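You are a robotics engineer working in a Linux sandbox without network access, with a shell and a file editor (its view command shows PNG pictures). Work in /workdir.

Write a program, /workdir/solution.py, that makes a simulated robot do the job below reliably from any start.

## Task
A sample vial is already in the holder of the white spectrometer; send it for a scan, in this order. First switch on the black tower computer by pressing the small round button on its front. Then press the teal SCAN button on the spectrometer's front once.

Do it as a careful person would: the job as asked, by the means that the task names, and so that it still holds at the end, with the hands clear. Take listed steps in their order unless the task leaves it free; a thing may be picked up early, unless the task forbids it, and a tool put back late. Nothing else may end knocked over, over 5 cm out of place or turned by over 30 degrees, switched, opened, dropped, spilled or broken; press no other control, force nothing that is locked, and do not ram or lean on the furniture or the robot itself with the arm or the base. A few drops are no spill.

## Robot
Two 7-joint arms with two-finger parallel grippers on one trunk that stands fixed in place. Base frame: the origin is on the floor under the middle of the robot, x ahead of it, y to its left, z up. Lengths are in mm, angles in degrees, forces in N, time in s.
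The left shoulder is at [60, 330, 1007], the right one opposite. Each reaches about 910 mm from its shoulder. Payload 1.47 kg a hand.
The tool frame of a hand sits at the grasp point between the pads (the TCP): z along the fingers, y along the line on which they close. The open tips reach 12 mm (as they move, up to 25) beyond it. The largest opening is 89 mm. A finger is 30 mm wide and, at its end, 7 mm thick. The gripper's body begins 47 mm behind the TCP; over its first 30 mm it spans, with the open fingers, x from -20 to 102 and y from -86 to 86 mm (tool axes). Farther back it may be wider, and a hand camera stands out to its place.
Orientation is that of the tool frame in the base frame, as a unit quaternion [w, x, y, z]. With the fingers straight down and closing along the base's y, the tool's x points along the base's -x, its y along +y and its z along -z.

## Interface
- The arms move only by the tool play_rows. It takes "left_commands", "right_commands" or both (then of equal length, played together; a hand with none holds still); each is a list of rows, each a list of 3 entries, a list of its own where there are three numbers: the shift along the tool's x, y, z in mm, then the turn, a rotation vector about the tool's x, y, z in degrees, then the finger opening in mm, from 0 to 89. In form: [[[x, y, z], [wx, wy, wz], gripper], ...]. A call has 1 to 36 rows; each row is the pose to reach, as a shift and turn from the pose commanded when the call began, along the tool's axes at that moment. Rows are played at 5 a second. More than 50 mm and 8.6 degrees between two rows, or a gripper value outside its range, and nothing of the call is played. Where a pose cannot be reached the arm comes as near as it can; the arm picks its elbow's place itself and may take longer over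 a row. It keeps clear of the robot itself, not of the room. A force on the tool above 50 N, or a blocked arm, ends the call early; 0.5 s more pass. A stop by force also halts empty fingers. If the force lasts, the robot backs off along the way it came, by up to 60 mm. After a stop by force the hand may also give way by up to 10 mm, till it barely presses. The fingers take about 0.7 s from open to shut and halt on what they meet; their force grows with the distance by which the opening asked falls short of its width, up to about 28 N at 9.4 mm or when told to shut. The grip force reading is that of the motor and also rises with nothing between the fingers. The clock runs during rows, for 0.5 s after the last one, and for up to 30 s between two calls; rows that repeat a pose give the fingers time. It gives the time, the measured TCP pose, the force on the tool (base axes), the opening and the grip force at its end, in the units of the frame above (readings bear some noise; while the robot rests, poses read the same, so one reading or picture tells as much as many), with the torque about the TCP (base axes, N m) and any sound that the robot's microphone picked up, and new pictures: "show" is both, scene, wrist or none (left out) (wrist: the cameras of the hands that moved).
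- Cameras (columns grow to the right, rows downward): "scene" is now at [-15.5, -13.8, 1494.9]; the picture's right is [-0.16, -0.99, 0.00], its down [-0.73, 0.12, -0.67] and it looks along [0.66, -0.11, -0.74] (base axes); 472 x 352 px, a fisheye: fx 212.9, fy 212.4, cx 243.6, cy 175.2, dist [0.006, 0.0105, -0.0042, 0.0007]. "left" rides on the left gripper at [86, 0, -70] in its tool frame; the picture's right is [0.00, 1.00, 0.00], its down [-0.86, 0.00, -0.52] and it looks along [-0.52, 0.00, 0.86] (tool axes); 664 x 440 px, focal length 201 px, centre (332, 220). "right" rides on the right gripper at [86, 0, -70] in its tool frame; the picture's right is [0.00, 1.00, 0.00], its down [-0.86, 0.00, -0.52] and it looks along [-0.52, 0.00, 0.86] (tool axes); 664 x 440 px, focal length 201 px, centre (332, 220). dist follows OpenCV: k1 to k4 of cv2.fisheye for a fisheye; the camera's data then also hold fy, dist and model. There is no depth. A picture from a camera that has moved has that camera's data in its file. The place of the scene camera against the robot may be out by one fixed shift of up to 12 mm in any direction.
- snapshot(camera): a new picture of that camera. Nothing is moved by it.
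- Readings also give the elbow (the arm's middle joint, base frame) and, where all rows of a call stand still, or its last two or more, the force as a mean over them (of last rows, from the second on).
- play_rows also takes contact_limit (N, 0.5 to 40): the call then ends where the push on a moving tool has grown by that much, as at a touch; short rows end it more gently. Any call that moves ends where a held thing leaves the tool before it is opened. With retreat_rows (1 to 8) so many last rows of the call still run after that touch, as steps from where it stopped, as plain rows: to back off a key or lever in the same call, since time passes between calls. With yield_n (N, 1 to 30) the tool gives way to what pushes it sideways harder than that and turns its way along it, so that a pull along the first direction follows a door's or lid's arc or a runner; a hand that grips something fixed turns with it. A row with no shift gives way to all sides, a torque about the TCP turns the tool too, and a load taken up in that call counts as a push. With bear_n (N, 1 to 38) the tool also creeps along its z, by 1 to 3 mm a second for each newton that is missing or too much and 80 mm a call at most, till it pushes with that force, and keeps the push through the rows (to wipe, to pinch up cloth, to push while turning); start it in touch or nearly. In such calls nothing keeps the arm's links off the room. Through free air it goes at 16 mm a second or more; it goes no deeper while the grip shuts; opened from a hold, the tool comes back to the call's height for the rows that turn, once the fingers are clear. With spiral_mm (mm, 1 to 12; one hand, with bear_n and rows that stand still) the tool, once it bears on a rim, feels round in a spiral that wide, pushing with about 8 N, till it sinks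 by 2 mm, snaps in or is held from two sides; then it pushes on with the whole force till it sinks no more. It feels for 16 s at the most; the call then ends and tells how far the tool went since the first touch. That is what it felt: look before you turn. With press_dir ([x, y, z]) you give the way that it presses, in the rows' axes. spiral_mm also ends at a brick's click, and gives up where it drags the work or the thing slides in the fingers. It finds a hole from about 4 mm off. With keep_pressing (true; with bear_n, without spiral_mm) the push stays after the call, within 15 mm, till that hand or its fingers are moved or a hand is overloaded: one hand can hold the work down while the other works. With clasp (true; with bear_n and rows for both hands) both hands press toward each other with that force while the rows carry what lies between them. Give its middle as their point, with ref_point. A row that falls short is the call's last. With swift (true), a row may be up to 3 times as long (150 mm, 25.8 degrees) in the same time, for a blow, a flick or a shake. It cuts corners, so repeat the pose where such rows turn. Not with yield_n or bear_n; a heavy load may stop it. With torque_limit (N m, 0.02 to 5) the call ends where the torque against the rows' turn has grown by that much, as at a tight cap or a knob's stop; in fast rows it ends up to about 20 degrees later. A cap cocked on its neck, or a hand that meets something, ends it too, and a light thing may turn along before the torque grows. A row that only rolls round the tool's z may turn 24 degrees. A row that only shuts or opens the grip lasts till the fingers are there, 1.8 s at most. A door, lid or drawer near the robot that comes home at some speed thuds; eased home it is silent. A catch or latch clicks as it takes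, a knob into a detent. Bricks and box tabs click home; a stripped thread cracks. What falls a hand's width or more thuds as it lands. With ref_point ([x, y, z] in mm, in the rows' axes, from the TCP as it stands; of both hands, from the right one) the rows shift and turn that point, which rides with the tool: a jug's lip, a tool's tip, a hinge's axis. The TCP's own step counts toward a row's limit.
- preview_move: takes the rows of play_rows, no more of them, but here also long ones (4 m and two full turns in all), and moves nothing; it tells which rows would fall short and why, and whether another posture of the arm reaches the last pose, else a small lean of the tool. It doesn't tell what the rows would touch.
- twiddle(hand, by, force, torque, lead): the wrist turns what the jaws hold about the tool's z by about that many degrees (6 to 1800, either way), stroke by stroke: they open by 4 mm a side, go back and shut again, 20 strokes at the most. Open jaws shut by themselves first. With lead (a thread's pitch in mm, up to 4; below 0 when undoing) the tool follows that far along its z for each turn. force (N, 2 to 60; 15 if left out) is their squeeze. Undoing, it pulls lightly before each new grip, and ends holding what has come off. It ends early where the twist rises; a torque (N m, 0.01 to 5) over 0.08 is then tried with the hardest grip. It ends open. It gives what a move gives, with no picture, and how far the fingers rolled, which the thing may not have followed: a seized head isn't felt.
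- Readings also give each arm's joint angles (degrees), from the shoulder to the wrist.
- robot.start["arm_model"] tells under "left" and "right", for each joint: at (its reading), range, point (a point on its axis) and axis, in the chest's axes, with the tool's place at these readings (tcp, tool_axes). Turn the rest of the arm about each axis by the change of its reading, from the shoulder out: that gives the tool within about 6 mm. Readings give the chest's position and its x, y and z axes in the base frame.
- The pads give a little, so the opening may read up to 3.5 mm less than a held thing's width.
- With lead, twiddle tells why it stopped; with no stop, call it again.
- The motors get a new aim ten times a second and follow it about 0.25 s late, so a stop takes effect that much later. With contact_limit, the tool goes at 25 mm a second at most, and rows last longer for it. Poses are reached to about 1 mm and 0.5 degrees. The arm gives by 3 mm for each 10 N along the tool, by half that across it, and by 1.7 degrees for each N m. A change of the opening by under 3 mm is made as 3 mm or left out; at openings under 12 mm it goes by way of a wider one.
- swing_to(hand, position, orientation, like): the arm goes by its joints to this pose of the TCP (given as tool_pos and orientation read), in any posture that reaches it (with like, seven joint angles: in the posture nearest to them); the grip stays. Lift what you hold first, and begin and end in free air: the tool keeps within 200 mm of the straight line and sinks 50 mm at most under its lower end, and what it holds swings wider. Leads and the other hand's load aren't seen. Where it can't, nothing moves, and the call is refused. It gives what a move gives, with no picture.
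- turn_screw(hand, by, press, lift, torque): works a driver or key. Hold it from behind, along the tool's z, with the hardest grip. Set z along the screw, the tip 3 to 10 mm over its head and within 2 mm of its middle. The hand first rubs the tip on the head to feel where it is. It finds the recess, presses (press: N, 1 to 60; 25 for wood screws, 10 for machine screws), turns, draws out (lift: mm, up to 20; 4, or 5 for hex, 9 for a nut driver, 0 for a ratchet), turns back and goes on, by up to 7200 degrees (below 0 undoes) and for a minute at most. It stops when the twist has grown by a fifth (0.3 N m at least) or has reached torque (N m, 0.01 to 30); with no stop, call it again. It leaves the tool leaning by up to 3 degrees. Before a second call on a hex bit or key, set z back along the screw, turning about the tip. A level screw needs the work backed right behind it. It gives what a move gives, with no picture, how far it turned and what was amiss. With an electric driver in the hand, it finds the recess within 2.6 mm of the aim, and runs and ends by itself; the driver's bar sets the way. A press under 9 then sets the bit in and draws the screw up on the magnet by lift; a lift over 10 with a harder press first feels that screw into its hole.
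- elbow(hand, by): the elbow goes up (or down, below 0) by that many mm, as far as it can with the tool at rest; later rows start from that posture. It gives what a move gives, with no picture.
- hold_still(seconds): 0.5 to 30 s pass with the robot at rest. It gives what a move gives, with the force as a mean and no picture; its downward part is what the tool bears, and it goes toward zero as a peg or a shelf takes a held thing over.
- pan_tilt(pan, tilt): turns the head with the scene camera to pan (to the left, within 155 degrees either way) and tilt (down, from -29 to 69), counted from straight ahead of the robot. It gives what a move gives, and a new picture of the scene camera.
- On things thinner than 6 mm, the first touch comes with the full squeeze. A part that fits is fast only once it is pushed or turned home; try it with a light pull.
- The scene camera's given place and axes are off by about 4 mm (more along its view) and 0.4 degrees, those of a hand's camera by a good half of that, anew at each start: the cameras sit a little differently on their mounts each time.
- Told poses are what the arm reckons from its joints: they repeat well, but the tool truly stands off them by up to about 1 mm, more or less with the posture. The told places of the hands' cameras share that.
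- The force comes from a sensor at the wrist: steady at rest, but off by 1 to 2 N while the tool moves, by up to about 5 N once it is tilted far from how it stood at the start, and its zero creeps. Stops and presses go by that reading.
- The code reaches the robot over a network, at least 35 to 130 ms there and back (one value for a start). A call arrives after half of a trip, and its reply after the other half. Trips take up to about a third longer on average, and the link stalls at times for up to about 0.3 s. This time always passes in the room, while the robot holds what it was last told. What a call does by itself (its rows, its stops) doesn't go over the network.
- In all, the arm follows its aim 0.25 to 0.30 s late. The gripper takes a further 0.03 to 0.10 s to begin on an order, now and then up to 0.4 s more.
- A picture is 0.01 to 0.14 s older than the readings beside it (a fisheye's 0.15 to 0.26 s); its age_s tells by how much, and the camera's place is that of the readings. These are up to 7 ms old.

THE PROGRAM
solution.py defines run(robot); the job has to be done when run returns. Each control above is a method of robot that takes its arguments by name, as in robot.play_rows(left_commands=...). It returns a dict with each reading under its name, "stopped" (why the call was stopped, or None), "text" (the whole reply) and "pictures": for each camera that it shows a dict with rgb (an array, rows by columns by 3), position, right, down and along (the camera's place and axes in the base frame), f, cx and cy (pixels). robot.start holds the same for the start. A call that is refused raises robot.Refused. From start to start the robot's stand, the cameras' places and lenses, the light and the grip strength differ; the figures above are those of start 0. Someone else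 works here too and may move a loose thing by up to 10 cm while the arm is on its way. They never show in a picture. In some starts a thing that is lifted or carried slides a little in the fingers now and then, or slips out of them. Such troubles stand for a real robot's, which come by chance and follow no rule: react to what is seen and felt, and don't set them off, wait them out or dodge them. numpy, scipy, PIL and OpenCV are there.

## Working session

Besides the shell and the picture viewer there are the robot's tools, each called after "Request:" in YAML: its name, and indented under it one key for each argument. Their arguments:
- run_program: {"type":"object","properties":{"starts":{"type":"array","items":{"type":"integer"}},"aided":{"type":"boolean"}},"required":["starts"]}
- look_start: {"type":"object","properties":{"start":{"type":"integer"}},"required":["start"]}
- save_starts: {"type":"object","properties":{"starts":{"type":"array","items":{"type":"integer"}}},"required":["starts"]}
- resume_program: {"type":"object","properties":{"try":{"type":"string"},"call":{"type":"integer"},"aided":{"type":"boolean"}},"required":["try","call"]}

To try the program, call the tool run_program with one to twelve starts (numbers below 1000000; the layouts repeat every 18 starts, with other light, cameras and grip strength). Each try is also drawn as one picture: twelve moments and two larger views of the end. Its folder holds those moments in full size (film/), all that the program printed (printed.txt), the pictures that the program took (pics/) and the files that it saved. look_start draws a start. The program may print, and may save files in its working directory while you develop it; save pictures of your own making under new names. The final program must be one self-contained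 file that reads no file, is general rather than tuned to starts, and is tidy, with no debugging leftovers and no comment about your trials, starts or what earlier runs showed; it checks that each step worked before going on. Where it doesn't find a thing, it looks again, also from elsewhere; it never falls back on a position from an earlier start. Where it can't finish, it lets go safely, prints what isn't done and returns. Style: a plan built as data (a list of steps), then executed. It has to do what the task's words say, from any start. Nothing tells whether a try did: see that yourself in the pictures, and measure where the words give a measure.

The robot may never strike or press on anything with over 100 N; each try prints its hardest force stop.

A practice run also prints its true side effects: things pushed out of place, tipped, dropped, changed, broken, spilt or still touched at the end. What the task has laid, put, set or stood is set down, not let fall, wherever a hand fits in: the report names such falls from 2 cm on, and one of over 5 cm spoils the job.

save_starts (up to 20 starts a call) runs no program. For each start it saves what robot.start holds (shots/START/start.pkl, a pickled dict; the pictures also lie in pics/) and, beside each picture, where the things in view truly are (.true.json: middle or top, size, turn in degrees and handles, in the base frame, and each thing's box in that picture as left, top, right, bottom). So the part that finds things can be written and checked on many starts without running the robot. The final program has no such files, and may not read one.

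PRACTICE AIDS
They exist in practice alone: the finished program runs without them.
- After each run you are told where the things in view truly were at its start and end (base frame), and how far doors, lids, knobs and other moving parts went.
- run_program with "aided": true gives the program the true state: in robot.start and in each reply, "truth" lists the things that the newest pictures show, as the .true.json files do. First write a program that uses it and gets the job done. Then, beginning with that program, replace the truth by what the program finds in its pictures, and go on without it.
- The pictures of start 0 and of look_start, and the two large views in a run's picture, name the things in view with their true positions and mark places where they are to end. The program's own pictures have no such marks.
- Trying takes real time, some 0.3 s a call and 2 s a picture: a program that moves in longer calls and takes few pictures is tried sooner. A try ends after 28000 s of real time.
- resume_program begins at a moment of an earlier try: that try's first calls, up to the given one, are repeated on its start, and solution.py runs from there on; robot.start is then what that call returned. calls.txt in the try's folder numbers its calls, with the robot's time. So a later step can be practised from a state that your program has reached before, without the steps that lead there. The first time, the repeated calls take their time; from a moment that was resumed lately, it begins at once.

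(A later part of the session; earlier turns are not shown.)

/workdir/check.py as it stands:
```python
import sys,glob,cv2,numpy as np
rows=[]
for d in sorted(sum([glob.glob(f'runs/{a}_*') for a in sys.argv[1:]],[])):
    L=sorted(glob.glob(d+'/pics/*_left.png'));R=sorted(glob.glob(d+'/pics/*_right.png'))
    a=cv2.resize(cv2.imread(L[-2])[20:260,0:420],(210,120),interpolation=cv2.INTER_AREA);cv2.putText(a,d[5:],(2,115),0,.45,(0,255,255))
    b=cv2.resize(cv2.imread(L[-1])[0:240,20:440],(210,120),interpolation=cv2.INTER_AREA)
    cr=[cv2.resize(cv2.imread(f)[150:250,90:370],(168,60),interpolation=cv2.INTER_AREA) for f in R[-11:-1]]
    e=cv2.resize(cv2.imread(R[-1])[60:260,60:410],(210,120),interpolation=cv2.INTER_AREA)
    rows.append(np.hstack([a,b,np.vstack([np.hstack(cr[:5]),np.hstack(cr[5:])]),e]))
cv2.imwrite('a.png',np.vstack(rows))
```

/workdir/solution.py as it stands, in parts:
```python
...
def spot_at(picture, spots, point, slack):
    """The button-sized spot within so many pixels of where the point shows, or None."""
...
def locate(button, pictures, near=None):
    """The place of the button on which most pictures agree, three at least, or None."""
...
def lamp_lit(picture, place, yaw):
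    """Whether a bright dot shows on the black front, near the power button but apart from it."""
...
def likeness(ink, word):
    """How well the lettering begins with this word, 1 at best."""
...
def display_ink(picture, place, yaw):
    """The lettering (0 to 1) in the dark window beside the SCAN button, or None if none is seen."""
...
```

View /workdir/a.png

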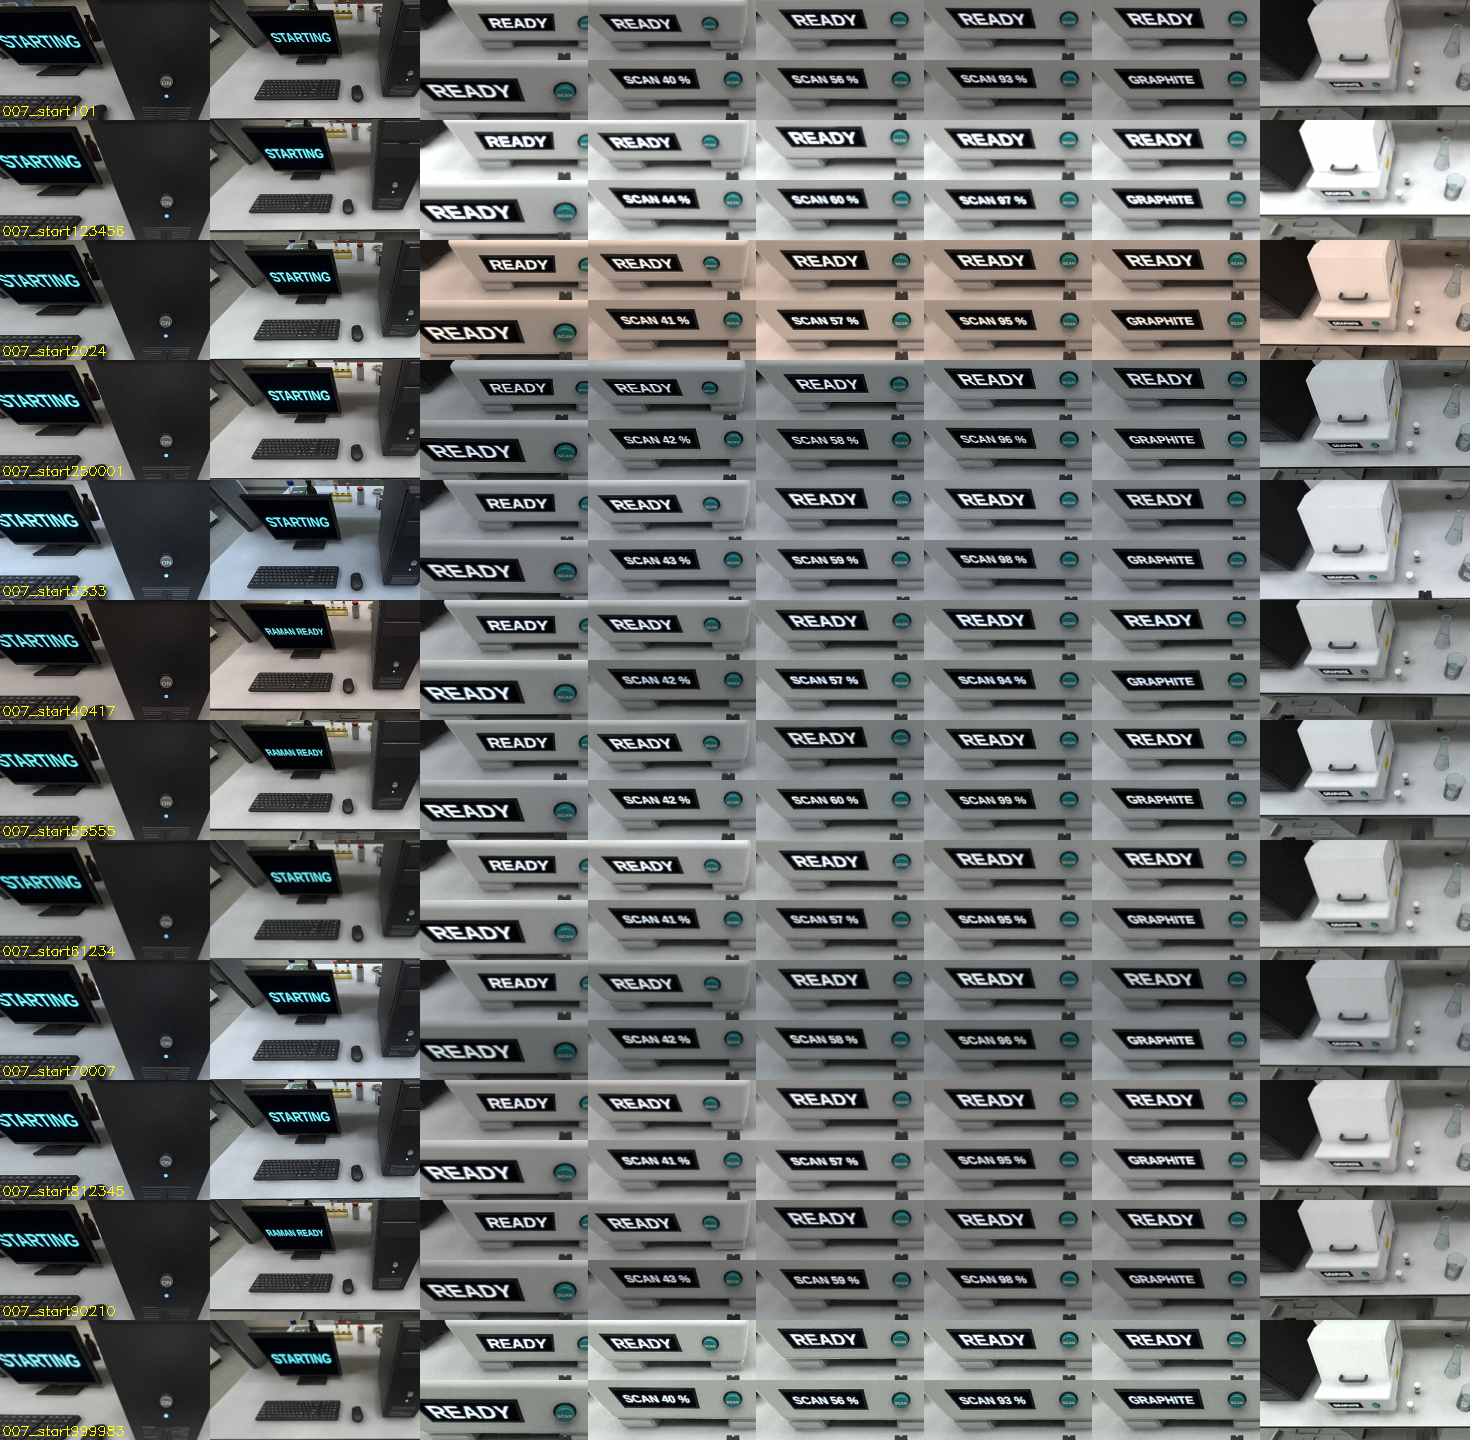

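Request:
run_program:
  starts: [18000,36003,54006,72009,180000,360003,540006,720009,90004,450004,630007,810013]

```text
start 18000: the program ran to its end; ended at 70 s after 28 calls; force stops 0; side effects: none; picture: runs/008_start18000/film.png
truly, at the start (base frame, mm): computer power button middle [661.0, 230.0, 1070.0], slid to -0.0 (shut 0.0, open 3.0); raman spectrometer scan button middle [601.0, -225.0, 970.0], slid to -0.0 (shut 0.0, open 3.0)
truly, at the end (base frame, mm): computer power button middle [661.0, 230.0, 1070.0], slid to -0.0 (shut 0.0, open 3.0); raman spectrometer scan button middle [601.0, -225.0, 970.0], slid to -0.0 (shut 0.0, open 3.0); vial cap middle [620.0, -349.0, 955.0], turned -90.0 degrees; sample vial middle [620.0, -350.0, 929.0], turned -90.0 degrees; vial cap middle [720.0, -373.0, 955.0], turned -90.0 degrees; beaker middle [650.0, -580.0, 948.0], turned -90.0 degrees; computer mouse middle [690.0, 450.0, 919.0], turned -80.0 degrees; sample vial middle [720.0, -374.0, 929.0], turned -90.0 degrees
truly, parts that move: computer power button slides from 0 (shut) to 3 (open) mm: -0 at the start, -0 to -0 on the way, -0 at the end; raman spectrometer scan button slides from 0 (shut) to 3 (open) mm: -0 at the start, -0 to -0 on the way, -0 at the end; raman spectrometer lid turns from 0 (shut) to 62 (open) degrees: -0 at the start, -0 to -0 on the way, -0 at the end
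Done: the computer is on and the sample has been scanned.

start 36003: the program ran to its end; ended at 141 s after 67 calls; force stops 0; side effects: none; picture: runs/008_start36003/film.png
truly, at the start (base frame, mm): computer power button middle [661.0, 230.0, 1070.0], slid to -0.0 (shut 0.0, open 3.0); raman spectrometer scan button middle [601.0, -225.0, 970.0], slid to -0.0 (shut 0.0, open 3.0); sample vial middle [620.0, -350.0, 929.0], turned -90.0 degrees
truly, at the end (base frame, mm): computer power button middle [661.0, 230.0, 1070.0], slid to -0.0 (shut 0.0, open 3.0); raman spectrometer scan button middle [601.0, -225.0, 970.0], slid to -0.0 (shut 0.0, open 3.0); vial cap middle [620.0, -349.0, 955.0], turned -90.0 degrees; sample vial middle [620.0, -350.0, 929.0], turned -90.0 degrees; vial cap middle [720.0, -373.0, 955.0], turned -90.0 degrees; beaker middle [650.0, -580.0, 948.0], turned -90.0 degrees; computer mouse middle [690.0, 450.0, 919.0], turned -80.0 degrees; sample vial middle [720.0, -374.0, 929.0], turned -90.0 degrees
truly, parts that move: computer power button slides from 0 (shut) to 3 (open) mm: -0 at the start, -0 to -0 on the way, -0 at the end; raman spectrometer scan button slides from 0 (shut) to 3 (open) mm: -0 at the start, -0 to -0 on the way, -0 at the end; raman spectrometer lid turns from 0 (shut) to 62 (open) degrees: -0 at the start, -0 to -0 on the way, -0 at the end
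Stopped: the display shows NO PC instead of READY.
Not done: wait until the spectrometer is ready; press SCAN once; see the scan through; take the hand off the spectrometer.

start 54006: the program ran to its end; ended at 68 s after 28 calls; force stops 0; side effects: none; picture: runs/008_start54006/film.png
truly, at the start (base frame, mm): computer power button middle [661.0, 230.0, 1070.0], slid to -0.0 (shut 0.0, open 3.0); raman spectrometer scan button middle [601.0, -225.0, 970.0], slid to -0.0 (shut 0.0, open 3.0); sample vial middle [620.0, -350.0, 929.0], turned -90.0 degrees
truly, at the end (base frame, mm): computer power button middle [661.0, 230.0, 1070.0], slid to -0.0 (shut 0.0, open 3.0); raman spectrometer scan button middle [601.0, -225.0, 970.0], slid to -0.0 (shut 0.0, open 3.0); vial cap middle [620.0, -349.0, 955.0], turned -90.0 degrees; sample vial middle [620.0, -350.0, 929.0], turned -90.0 degrees; vial cap middle [720.0, -373.0, 955.0], turned -90.0 degrees; beaker middle [650.0, -580.0, 948.0], turned -90.0 degrees; computer mouse middle [690.0, 450.0, 919.0], turned -80.0 degrees; sample vial middle [720.0, -374.0, 929.0], turned -90.0 degrees
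truly, parts that move: computer power button slides from 0 (shut) to 3 (open) mm: -0 at the start, -0 to -0 on the way, -0 at the end; raman spectrometer scan button slides from 0 (shut) to 3 (open) mm: -0 at the start, -0 to -0 on the way, -0 at the end; raman spectrometer lid turns from 0 (shut) to 62 (open) degrees: -0 at the start, -0 to -0 on the way, -0 at the end
Done: the computer is on and the sample has been scanned.

start 72009: the program ran to its end; ended at 71 s after 28 calls; force stops 0; side effects: none; picture: runs/008_start72009/film.png
truly, at the start (base frame, mm): computer power button middle [661.0, 230.0, 1070.0], slid to -0.0 (shut 0.0, open 3.0); raman spectrometer scan button middle [601.0, -225.0, 970.0], slid to -0.0 (shut 0.0, open 3.0)
truly, at the end (base frame, mm): computer power button middle [661.0, 230.0, 1070.0], slid to -0.0 (shut 0.0, open 3.0); raman spectrometer scan button middle [601.0, -225.0, 970.0], slid to -0.0 (shut 0.0, open 3.0); vial cap middle [620.0, -349.0, 955.0], turned -90.0 degrees; sample vial middle [620.0, -350.0, 929.0], turned -90.0 degrees; vial cap middle [720.0, -373.0, 955.0], turned -90.0 degrees; beaker middle [650.0, -580.0, 948.0], turned -90.0 degrees; computer mouse middle [690.0, 450.0, 919.0], turned -80.0 degrees; sample vial middle [720.0, -374.0, 929.0], turned -90.0 degrees
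truly, parts that move: computer power button slides from 0 (shut) to 3 (open) mm: -0 at the start, -0 to -0 on the way, -0 at the end; raman spectrometer scan button slides from 0 (shut) to 3 (open) mm: -0 at the start, -0 to -0 on the way, -0 at the end; raman spectrometer lid turns from 0 (shut) to 62 (open) degrees: -0 at the start, -0 to -0 on the way, -0 at the end
Done: the computer is on and the sample has been scanned.

start 180000: the program ran to its end; ended at 69 s after 28 calls; force stops 0; side effects: none; picture: runs/008_start180000/film.png
truly, at the start (base frame, mm): computer power button middle [661.0, 230.0, 1070.0], slid to -0.0 (shut 0.0, open 3.0); raman spectrometer scan button middle [601.0, -225.0, 970.0], slid to -0.0 (shut 0.0, open 3.0); vial cap middle [620.0, -349.0, 955.0], turned -90.0 degrees
truly, at the end (base frame, mm): computer power button middle [661.0, 230.0, 1070.0], slid to -0.0 (shut 0.0, open 3.0); raman spectrometer scan button middle [601.0, -225.0, 970.0], slid to -0.0 (shut 0.0, open 3.0); vial cap middle [620.0, -349.0, 955.0], turned -90.0 degrees; sample vial middle [620.0, -350.0, 929.0], turned -90.0 degrees; vial cap middle [720.0, -373.0, 955.0], turned -90.0 degrees; beaker middle [650.0, -580.0, 948.0], turned -90.0 degrees; computer mouse middle [690.0, 450.0, 919.0], turned -80.0 degrees; sample vial middle [720.0, -374.0, 929.0], turned -90.0 degrees
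truly, parts that move: computer power button slides from 0 (shut) to 3 (open) mm: -0 at the start, -0 to -0 on the way, -0 at the end; raman spectrometer scan button slides from 0 (shut) to 3 (open) mm: -0 at the start, -0 to -0 on the way, -0 at the end; raman spectrometer lid turns from 0 (shut) to 62 (open) degrees: -0 at the start, -0 to -0 on the way, -0 at the end
Done: the computer is on and the sample has been scanned.

start 360003: the program ran to its end; ended at 71 s after 28 calls; force stops 0; side effects: none; picture: runs/008_start360003/film.png
truly, at the start (base frame, mm): computer power button middle [661.0, 230.0, 1070.0], slid to -0.0 (shut 0.0, open 3.0); raman spectrometer scan button middle [601.0, -225.0, 970.0], slid to -0.0 (shut 0.0, open 3.0); vial cap middle [620.0, -349.0, 955.0], turned -90.0 degrees; sample vial middle [620.0, -350.0, 929.0], turned -90.0 degrees
truly, at the end (base frame, mm): computer power button middle [661.0, 230.0, 1070.0], slid to -0.0 (shut 0.0, open 3.0); raman spectrometer scan button middle [601.0, -225.0, 970.0], slid to -0.0 (shut 0.0, open 3.0); vial cap middle [620.0, -349.0, 955.0], turned -90.0 degrees; sample vial middle [620.0, -350.0, 929.0], turned -90.0 degrees; vial cap middle [720.0, -373.0, 955.0], turned -90.0 degrees; beaker middle [650.0, -580.0, 948.0], turned -90.0 degrees; computer mouse middle [690.0, 450.0, 919.0], turned -80.0 degrees; sample vial middle [720.0, -374.0, 929.0], turned -90.0 degrees
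truly, parts that move: computer power button slides from 0 (shut) to 3 (open) mm: -0 at the start, -0 to -0 on the way, -0 at the end; raman spectrometer scan button slides from 0 (shut) to 3 (open) mm: -0 at the start, -0 to -0 on the way, -0 at the end; raman spectrometer lid turns from 0 (shut) to 62 (open) degrees: -0 at the start, -0 to -0 on the way, -0 at the end
Done: the computer is on and the sample has been scanned.

start 540006: the program ran to its end; ended at 68 s after 28 calls; force stops 0; side effects: none; picture: runs/008_start540006/film.png
truly, at the start (base frame, mm): computer power button middle [661.0, 230.0, 1070.0], slid to -0.0 (shut 0.0, open 3.0); raman spectrometer scan button middle [601.0, -225.0, 970.0], slid to -0.0 (shut 0.0, open 3.0)
truly, at the end (base frame, mm): computer power button middle [661.0, 230.0, 1070.0], slid to -0.0 (shut 0.0, open 3.0); raman spectrometer scan button middle [601.0, -225.0, 970.0], slid to -0.0 (shut 0.0, open 3.0); vial cap middle [620.0, -349.0, 955.0], turned -90.0 degrees; sample vial middle [620.0, -350.0, 929.0], turned -90.0 degrees; vial cap middle [720.0, -373.0, 955.0], turned -90.0 degrees; beaker middle [650.0, -580.0, 948.0], turned -90.0 degrees; computer mouse middle [690.0, 450.0, 919.0], turned -80.0 degrees; sample vial middle [720.0, -374.0, 929.0], turned -90.0 degrees
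truly, parts that move: computer power button slides from 0 (shut) to 3 (open) mm: -0 at the start, -0 to -0 on the way, -0 at the end; raman spectrometer scan button slides from 0 (shut) to 3 (open) mm: -0 at the start, -0 to -0 on the way, -0 at the end; raman spectrometer lid turns from 0 (shut) to 62 (open) degrees: -0 at the start, -0 to -0 on the way, -0 at the end
Done: the computer is on and the sample has been scanned.

start 720009: the program ran to its end; ended at 69 s after 28 calls; force stops 0; side effects: none; picture: runs/008_start720009/film.png
truly, at the start (base frame, mm): computer power button middle [661.0, 230.0, 1070.0], slid to -0.0 (shut 0.0, open 3.0); raman spectrometer scan button middle [601.0, -225.0, 970.0], slid to -0.0 (shut 0.0, open 3.0); vial cap middle [620.0, -349.0, 955.0], turned -90.0 degrees
truly, at the end (base frame, mm): computer power button middle [661.0, 230.0, 1070.0], slid to -0.0 (shut 0.0, open 3.0); raman spectrometer scan button middle [601.0, -225.0, 970.0], slid to -0.0 (shut 0.0, open 3.0); vial cap middle [620.0, -349.0, 955.0], turned -90.0 degrees; sample vial middle [620.0, -350.0, 929.0], turned -90.0 degrees; vial cap middle [720.0, -373.0, 955.0], turned -90.0 degrees; beaker middle [650.0, -580.0, 948.0], turned -90.0 degrees; computer mouse middle [690.0, 450.0, 919.0], turned -80.0 degrees; sample vial middle [720.0, -374.0, 929.0], turned -90.0 degrees
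truly, parts that move: computer power button slides from 0 (shut) to 3 (open) mm: -0 at the start, -0 to -0 on the way, -0 at the end; raman spectrometer scan button slides from 0 (shut) to 3 (open) mm: -0 at the start, -0 to -0 on the way, -0 at the end; raman spectrometer lid turns from 0 (shut) to 62 (open) degrees: -0 at the start, -0 to -0 on the way, -0 at the end
Done: the computer is on and the sample has been scanned.

start 90004: the program ran to its end; ended at 70 s after 28 calls; force stops 0; side effects: none; picture: runs/008_start90004/film.png
truly, at the start (base frame, mm): computer power button middle [761.0, 280.0, 1070.0], slid to -0.0 (shut 0.0, open 3.0); raman spectrometer scan button middle [701.0, -175.0, 970.0], slid to -0.0 (shut 0.0, open 3.0)
truly, at the end (base frame, mm): computer power button middle [761.0, 280.0, 1070.0], slid to -0.0 (shut 0.0, open 3.0); raman spectrometer scan button middle [701.0, -175.0, 970.0], slid to -0.0 (shut 0.0, open 3.0); vial cap middle [720.0, -299.0, 955.0], turned -90.0 degrees; sample vial middle [720.0, -300.0, 929.0], turned -90.0 degrees
truly, parts that move: computer power button slides from 0 (shut) to 3 (open) mm: -0 at the start, -0 to -0 on the way, -0 at the end; raman spectrometer scan button slides from 0 (shut) to 3 (open) mm: -0 at the start, -0 to -0 on the way, -0 at the end; raman spectrometer lid turns from 0 (shut) to 62 (open) degrees: -0 at the start, -0 to -0 on the way, -0 at the end
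Done: the computer is on and the sample has been scanned.

start 450004: the program ran to its end; ended at 69 s after 28 calls; force stops 0; side effects: none; picture: runs/008_start450004/film.png
truly, at the start (base frame, mm): computer power button middle [761.0, 280.0, 1070.0], slid to -0.0 (shut 0.0, open 3.0); raman spectrometer scan button middle [701.0, -175.0, 970.0], slid to -0.0 (shut 0.0, open 3.0)
truly, at the end (base frame, mm): computer power button middle [761.0, 280.0, 1070.0], slid to -0.0 (shut 0.0, open 3.0); raman spectrometer scan button middle [701.0, -175.0, 970.0], slid to -0.0 (shut 0.0, open 3.0); vial cap middle [720.0, -299.0, 955.0], turned -90.0 degrees; sample vial middle [720.0, -300.0, 929.0], turned -90.0 degrees
truly, parts that move: computer power button slides from 0 (shut) to 3 (open) mm: -0 at the start, -0 to -0 on the way, -0 at the end; raman spectrometer scan button slides from 0 (shut) to 3 (open) mm: -0 at the start, -0 to -0 on the way, -0 at the end; raman spectrometer lid turns from 0 (shut) to 62 (open) degrees: -0 at the start, -0 to -0 on the way, -0 at the end
Done: the computer is on and the sample has been scanned.

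start 630007: the program ran to its end; ended at 72 s after 28 calls; force stops 0; side effects: none; picture: runs/008_start630007/film.png
truly, at the start (base frame, mm): computer power button middle [761.0, 280.0, 1070.0], slid to -0.0 (shut 0.0, open 3.0); raman spectrometer scan button middle [701.0, -175.0, 970.0], slid to -0.0 (shut 0.0, open 3.0)
truly, at the end (base frame, mm): computer power button middle [761.0, 280.0, 1070.0], slid to -0.0 (shut 0.0, open 3.0); raman spectrometer scan button middle [701.0, -175.0, 970.0], slid to -0.0 (shut 0.0, open 3.0); vial cap middle [720.0, -299.0, 955.0], turned -90.0 degrees; sample vial middle [720.0, -300.0, 929.0], turned -90.0 degrees
truly, parts that move: computer power button slides from 0 (shut) to 3 (open) mm: -0 at the start, -0 to -0 on the way, -0 at the end; raman spectrometer scan button slides from 0 (shut) to 3 (open) mm: -0 at the start, -0 to -0 on the way, -0 at the end; raman spectrometer lid turns from 0 (shut) to 62 (open) degrees: -0 at the start, -0 to -0 on the way, -0 at the end
Done: the computer is on and the sample has been scanned.

start 810013: the program ran to its end; ended at 70 s after 28 calls; force stops 0; side effects: none; picture: runs/008_start810013/film.png
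truly, at the start (base frame, mm): raman spectrometer scan button middle [651.0, -225.0, 970.0], slid to -0.0 (shut 0.0, open 3.0)
truly, at the end (base frame, mm): computer power button middle [711.0, 230.0, 1070.0], slid to -0.0 (shut 0.0, open 3.0); raman spectrometer scan button middle [651.0, -225.0, 970.0], slid to -0.0 (shut 0.0, open 3.0); vial cap middle [670.0, -349.0, 955.0], turned -90.0 degrees; sample vial middle [670.0, -350.0, 929.0], turned -90.0 degrees; beaker middle [700.0, -580.0, 948.0], turned -90.0 degrees; vial cap middle [770.0, -373.0, 955.0], turned -90.0 degrees; computer mouse middle [740.0, 450.0, 919.0], turned -80.0 degrees
truly, parts that move: raman spectrometer scan button slides from 0 (shut) to 3 (open) mm: -0 at the start, -0 to -0 on the way, -0 at the end; computer power button slides from 0 (shut) to 3 (open) mm: -0 at the start, -0 to -0 on the way, -0 at the end; raman spectrometer lid turns from 0 (shut) to 62 (open) degrees: -0 at the start, -0 to -0 on the way, -0 at the end
Done: the computer is on and the sample has been scanned.
```

```bash
cd /workdir; python3 check.py 008; cat > marg.py <<'E'
import sys,glob,json,cv2,numpy as np
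import solution as S
np.set_printoptions(precision=1,suppress=True)
def load(f):
    p={k:np.array(v) if isinstance(v,list) else v for k,v in json.load(open(f[:-3]+'json')).items()};p['rgb']=cv2.imread(f)[...,::-1].copy();return p
TB=np.array([[658,230,1070],[758,280,1070],[708,230,1070.]]);E=[]
for d in sorted(glob.glob('runs/00[78]_*')):
    L=[load(f) for f in sorted(glob.glob(d+'/pics/*_left.png'))[1:]];R=[load(f) for f in sorted(glob.glob(d+'/pics/*_right.png'))[1:]]
    B=S.locate(S.POWER,L[3:6]);C=S.locate(S.SCAN,R[3:6]);T=TB[np.argmin(np.linalg.norm(TB-B,axis=1))];U=T+[-60,-455,-100]
    sv=L[:3]+R[:3]
    n=[sum(S.spot_at(p,b.spots_in(p),P,5) is not None for p in sv) for b,P in((S.POWER,B),(S.SCAN,C))]
    w=[sorted(S.likeness(S.display_ink(p,C,0),w) for w in S.DISPLAY_WORDS)[-1] for p in (R[6],R[-5],R[-2])]
    print(d[5:],B-T,C-U,n,[int(S.lamp_lit(p,B,0)) for p in (L[6],L[-2])],['%.2f'%x for x in w]);E+=[B-T,C-U]
print(np.min(E,0),np.max(E,0))
E
python3 marg.py; cmp solution.py good2.py && echo unchanged
```

```text
007_start101 [ 6.3 -0.3 -0.8] [ 8.2  0.6 -2. ] [5, 6] [0, 1] ['0.86', '0.88', '0.44']
007_start123456 [ 5.1  0.3 -1.5] [ 8.6  2.8 -0.5] [5, 6] [0, 1] ['0.83', '0.75', '0.43']
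007_start2024 [ 2.9 -1.1 -0. ] [10.1 -0.6  1.9] [5, 6] [0, 1] ['0.81', '0.88', '0.45']
007_start250001 [-1.3 -2.2  7.9] [ 5.1  3.5 -0.9] [4, 3] [0, 1] ['0.86', '0.87', '0.43']
007_start3333 [ 3.  -0.7  1.7] [ 2.  -1.4  1.3] [5, 6] [0, 1] ['0.88', '0.84', '0.40']
007_start40417 [ 3.  -1.1  1.5] [4.  0.5 4.9] [3, 6] [0, 1] ['0.85', '0.80', '0.43']
007_start55555 [ 5.6  1.  -0.4] [4.5 5.  2.5] [3, 6] [0, 1] ['0.81', '0.79', '0.43']
007_start61234 [ -47.6  158.5 -148.1] [-48.  -49.2   3.8] [0, 6] [0, 0] ['0.79', '0.81', '0.42']
007_start70007 [0.9 0.5 2.1] [6.1 0.4 3.4] [5, 6] [0, 1] ['0.85', '0.84', '0.45']
007_start812345 [ 4.3 -0.8 -0. ] [8.6 0.2 1.9] [5, 6] [0, 1] ['0.89', '0.83', '0.45']
007_start90210 [0.9 0.5 1.8] [ 2.3 -0.7  4.8] [5, 6] [0, 1] ['0.86', '0.86', '0.44']
007_start999983 [ 3.8 -0.2 -1.3] [ 5.5  0.1 -1.1] [5, 6] [0, 1] ['0.89', '0.87', '0.41']
008_start18000 [ 4.1  2.8 -1.8] [2.6 1.4 1.3] [4, 6] [0, 1] ['0.77', '0.84', '0.43']
008_start180000 [ 7.   0.6 -1.6] [ 6.3  0.3 -0.1] [4, 6] [0, 1] ['0.81', '0.84', '0.41']
008_start360003 [2.3 0.7 3.4] [ 0.7 -2.  -0.2] [4, 5] [0, 1] ['0.89', '0.88', '0.41']
008_start36003 [ 0.4 -3.5  2.6] [ 6.5 -1.4 -0.6] [4, 5] [0, 0] ['0.81', '0.79', '0.80']
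008_start450004 [-3.   0.2  5.4] [ 9.9  1.7 -3.5] [3, 3] [0, 1] ['0.85', '0.88', '0.45']
008_start540006 [ 1.9  0.4 -1.1] [ 2.8 -1.3 -1.7] [4, 5] [0, 1] ['0.85', '0.89', '0.43']
008_start54006 [ 1.4 -1.4  3.1] [ 7.5 -1.1 -2.3] [4, 4] [0, 1] ['0.80', '0.79', '0.42']
008_start630007 [ 4.7  1.8 -2.5] [3.1 1.9 2.7] [3, 6] [0, 1] ['0.78', '0.84', '0.45']
008_start720009 [1.8 0.2 0.7] [ 1.2 -0.8  0.2] [5, 6] [0, 1] ['0.86', '0.85', '0.45']
008_start72009 [-0.  -1.7  7.3] [2.3 2.1 2.4] [4, 5] [0, 1] ['0.83', '0.90', '0.43']
008_start810013 [ 4.2 -2.8  1.6] [4.1 1.1 1.6] [5, 6] [0, 1] ['0.85', '0.83', '0.42']
008_start90004 [1.1 2.3 1.6] [ 3.9  0.8 -0.1] [5, 6] [0, 1] ['0.88', '0.81', '0.42']
[ -48.   -49.2 -148.1] [ 10.1 158.5   7.9]
unchanged
```

View /workdir/a.png

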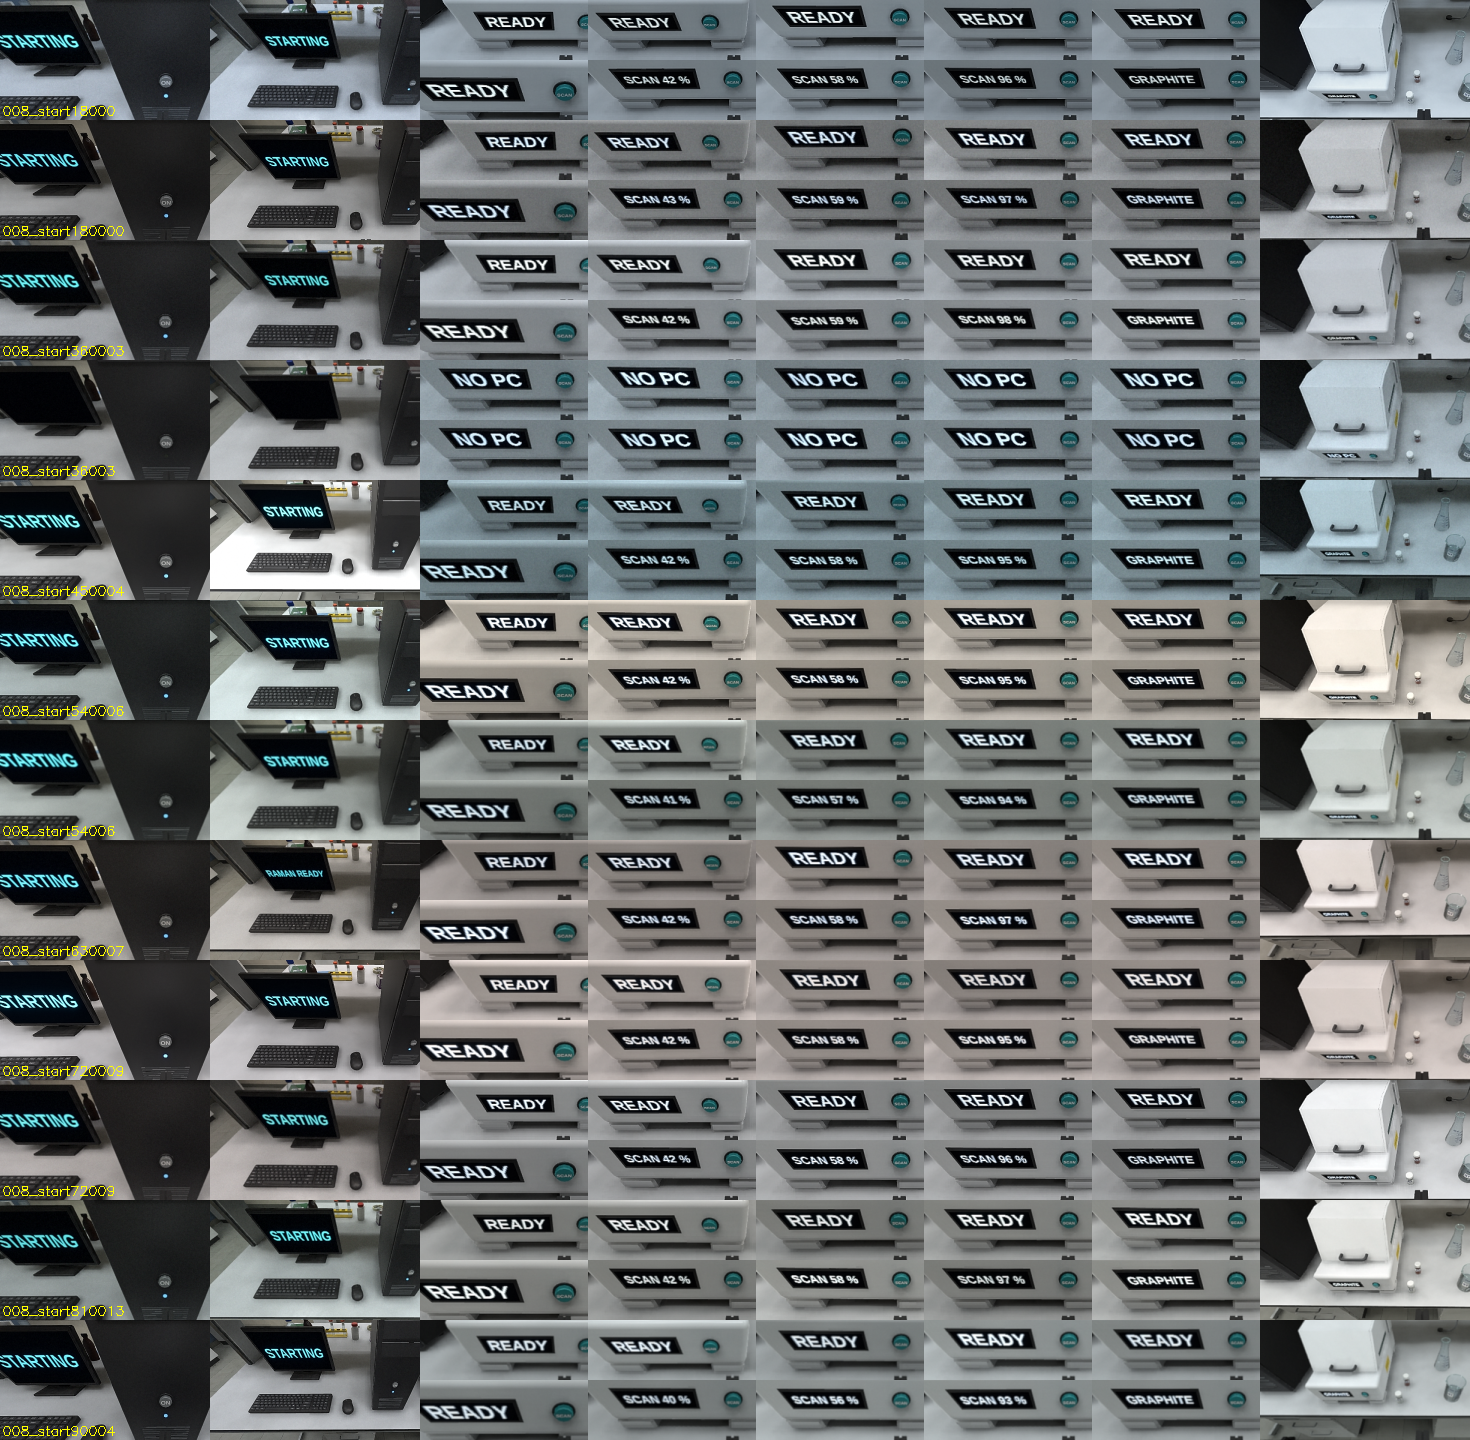

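```bash
cd /workdir/runs/008_start36003; head -16 calls.txt | tr '\n' ';'; ls pics/*left.png film | tr '\n' ' '; python3 - <<'E'
import glob,cv2,numpy as np
ims=[]
for f in sorted(glob.glob('pics/*_left.png'))[4:]:
    a=cv2.resize(cv2.imread(f),None,fx=.7,fy=.7);cv2.putText(a,f,(5,15),0,.5,(0,255,255));ims.append(a)
while len(ims)%3: ims.append(ims[0]*0)
cv2.imwrite('/workdir/a.png',np.vstack([np.hstack(ims[i:i+3]) for i in range(0,len(ims),3)]))
E
```

```text
1 3.9 s swing_to;2 7.1 s swing_to;3 8.7 s play_rows;4 10.6 s play_rows;5 12.7 s play_rows;6 16.2 s play_rows;7 17.9 s play_rows;8 19.5 s play_rows;9 21.4 s play_rows;10 23.0 s play_rows;11 24.7 s play_rows;12 31.5 s play_rows;13 33.2 s play_rows;14 36.7 s play_rows;15 40.5 s play_rows;16 42.1 s play_rows;pics/000_left.png pics/004_left.png pics/005_left.png pics/006_left.png pics/008_left.png pics/009_left.png pics/011_left.png pics/012_left.png pics/013_left.png pics/015_left.png pics/018_left.png pics/019_left.png  film: 00_0s.png 01_13s.png 02_23s.png 03_37s.png 04_48s.png 05_59s.png 06_76s.png 07_88s.png 08_99s.png 09_113s.png 10_128s.png 11_141s.png 
```

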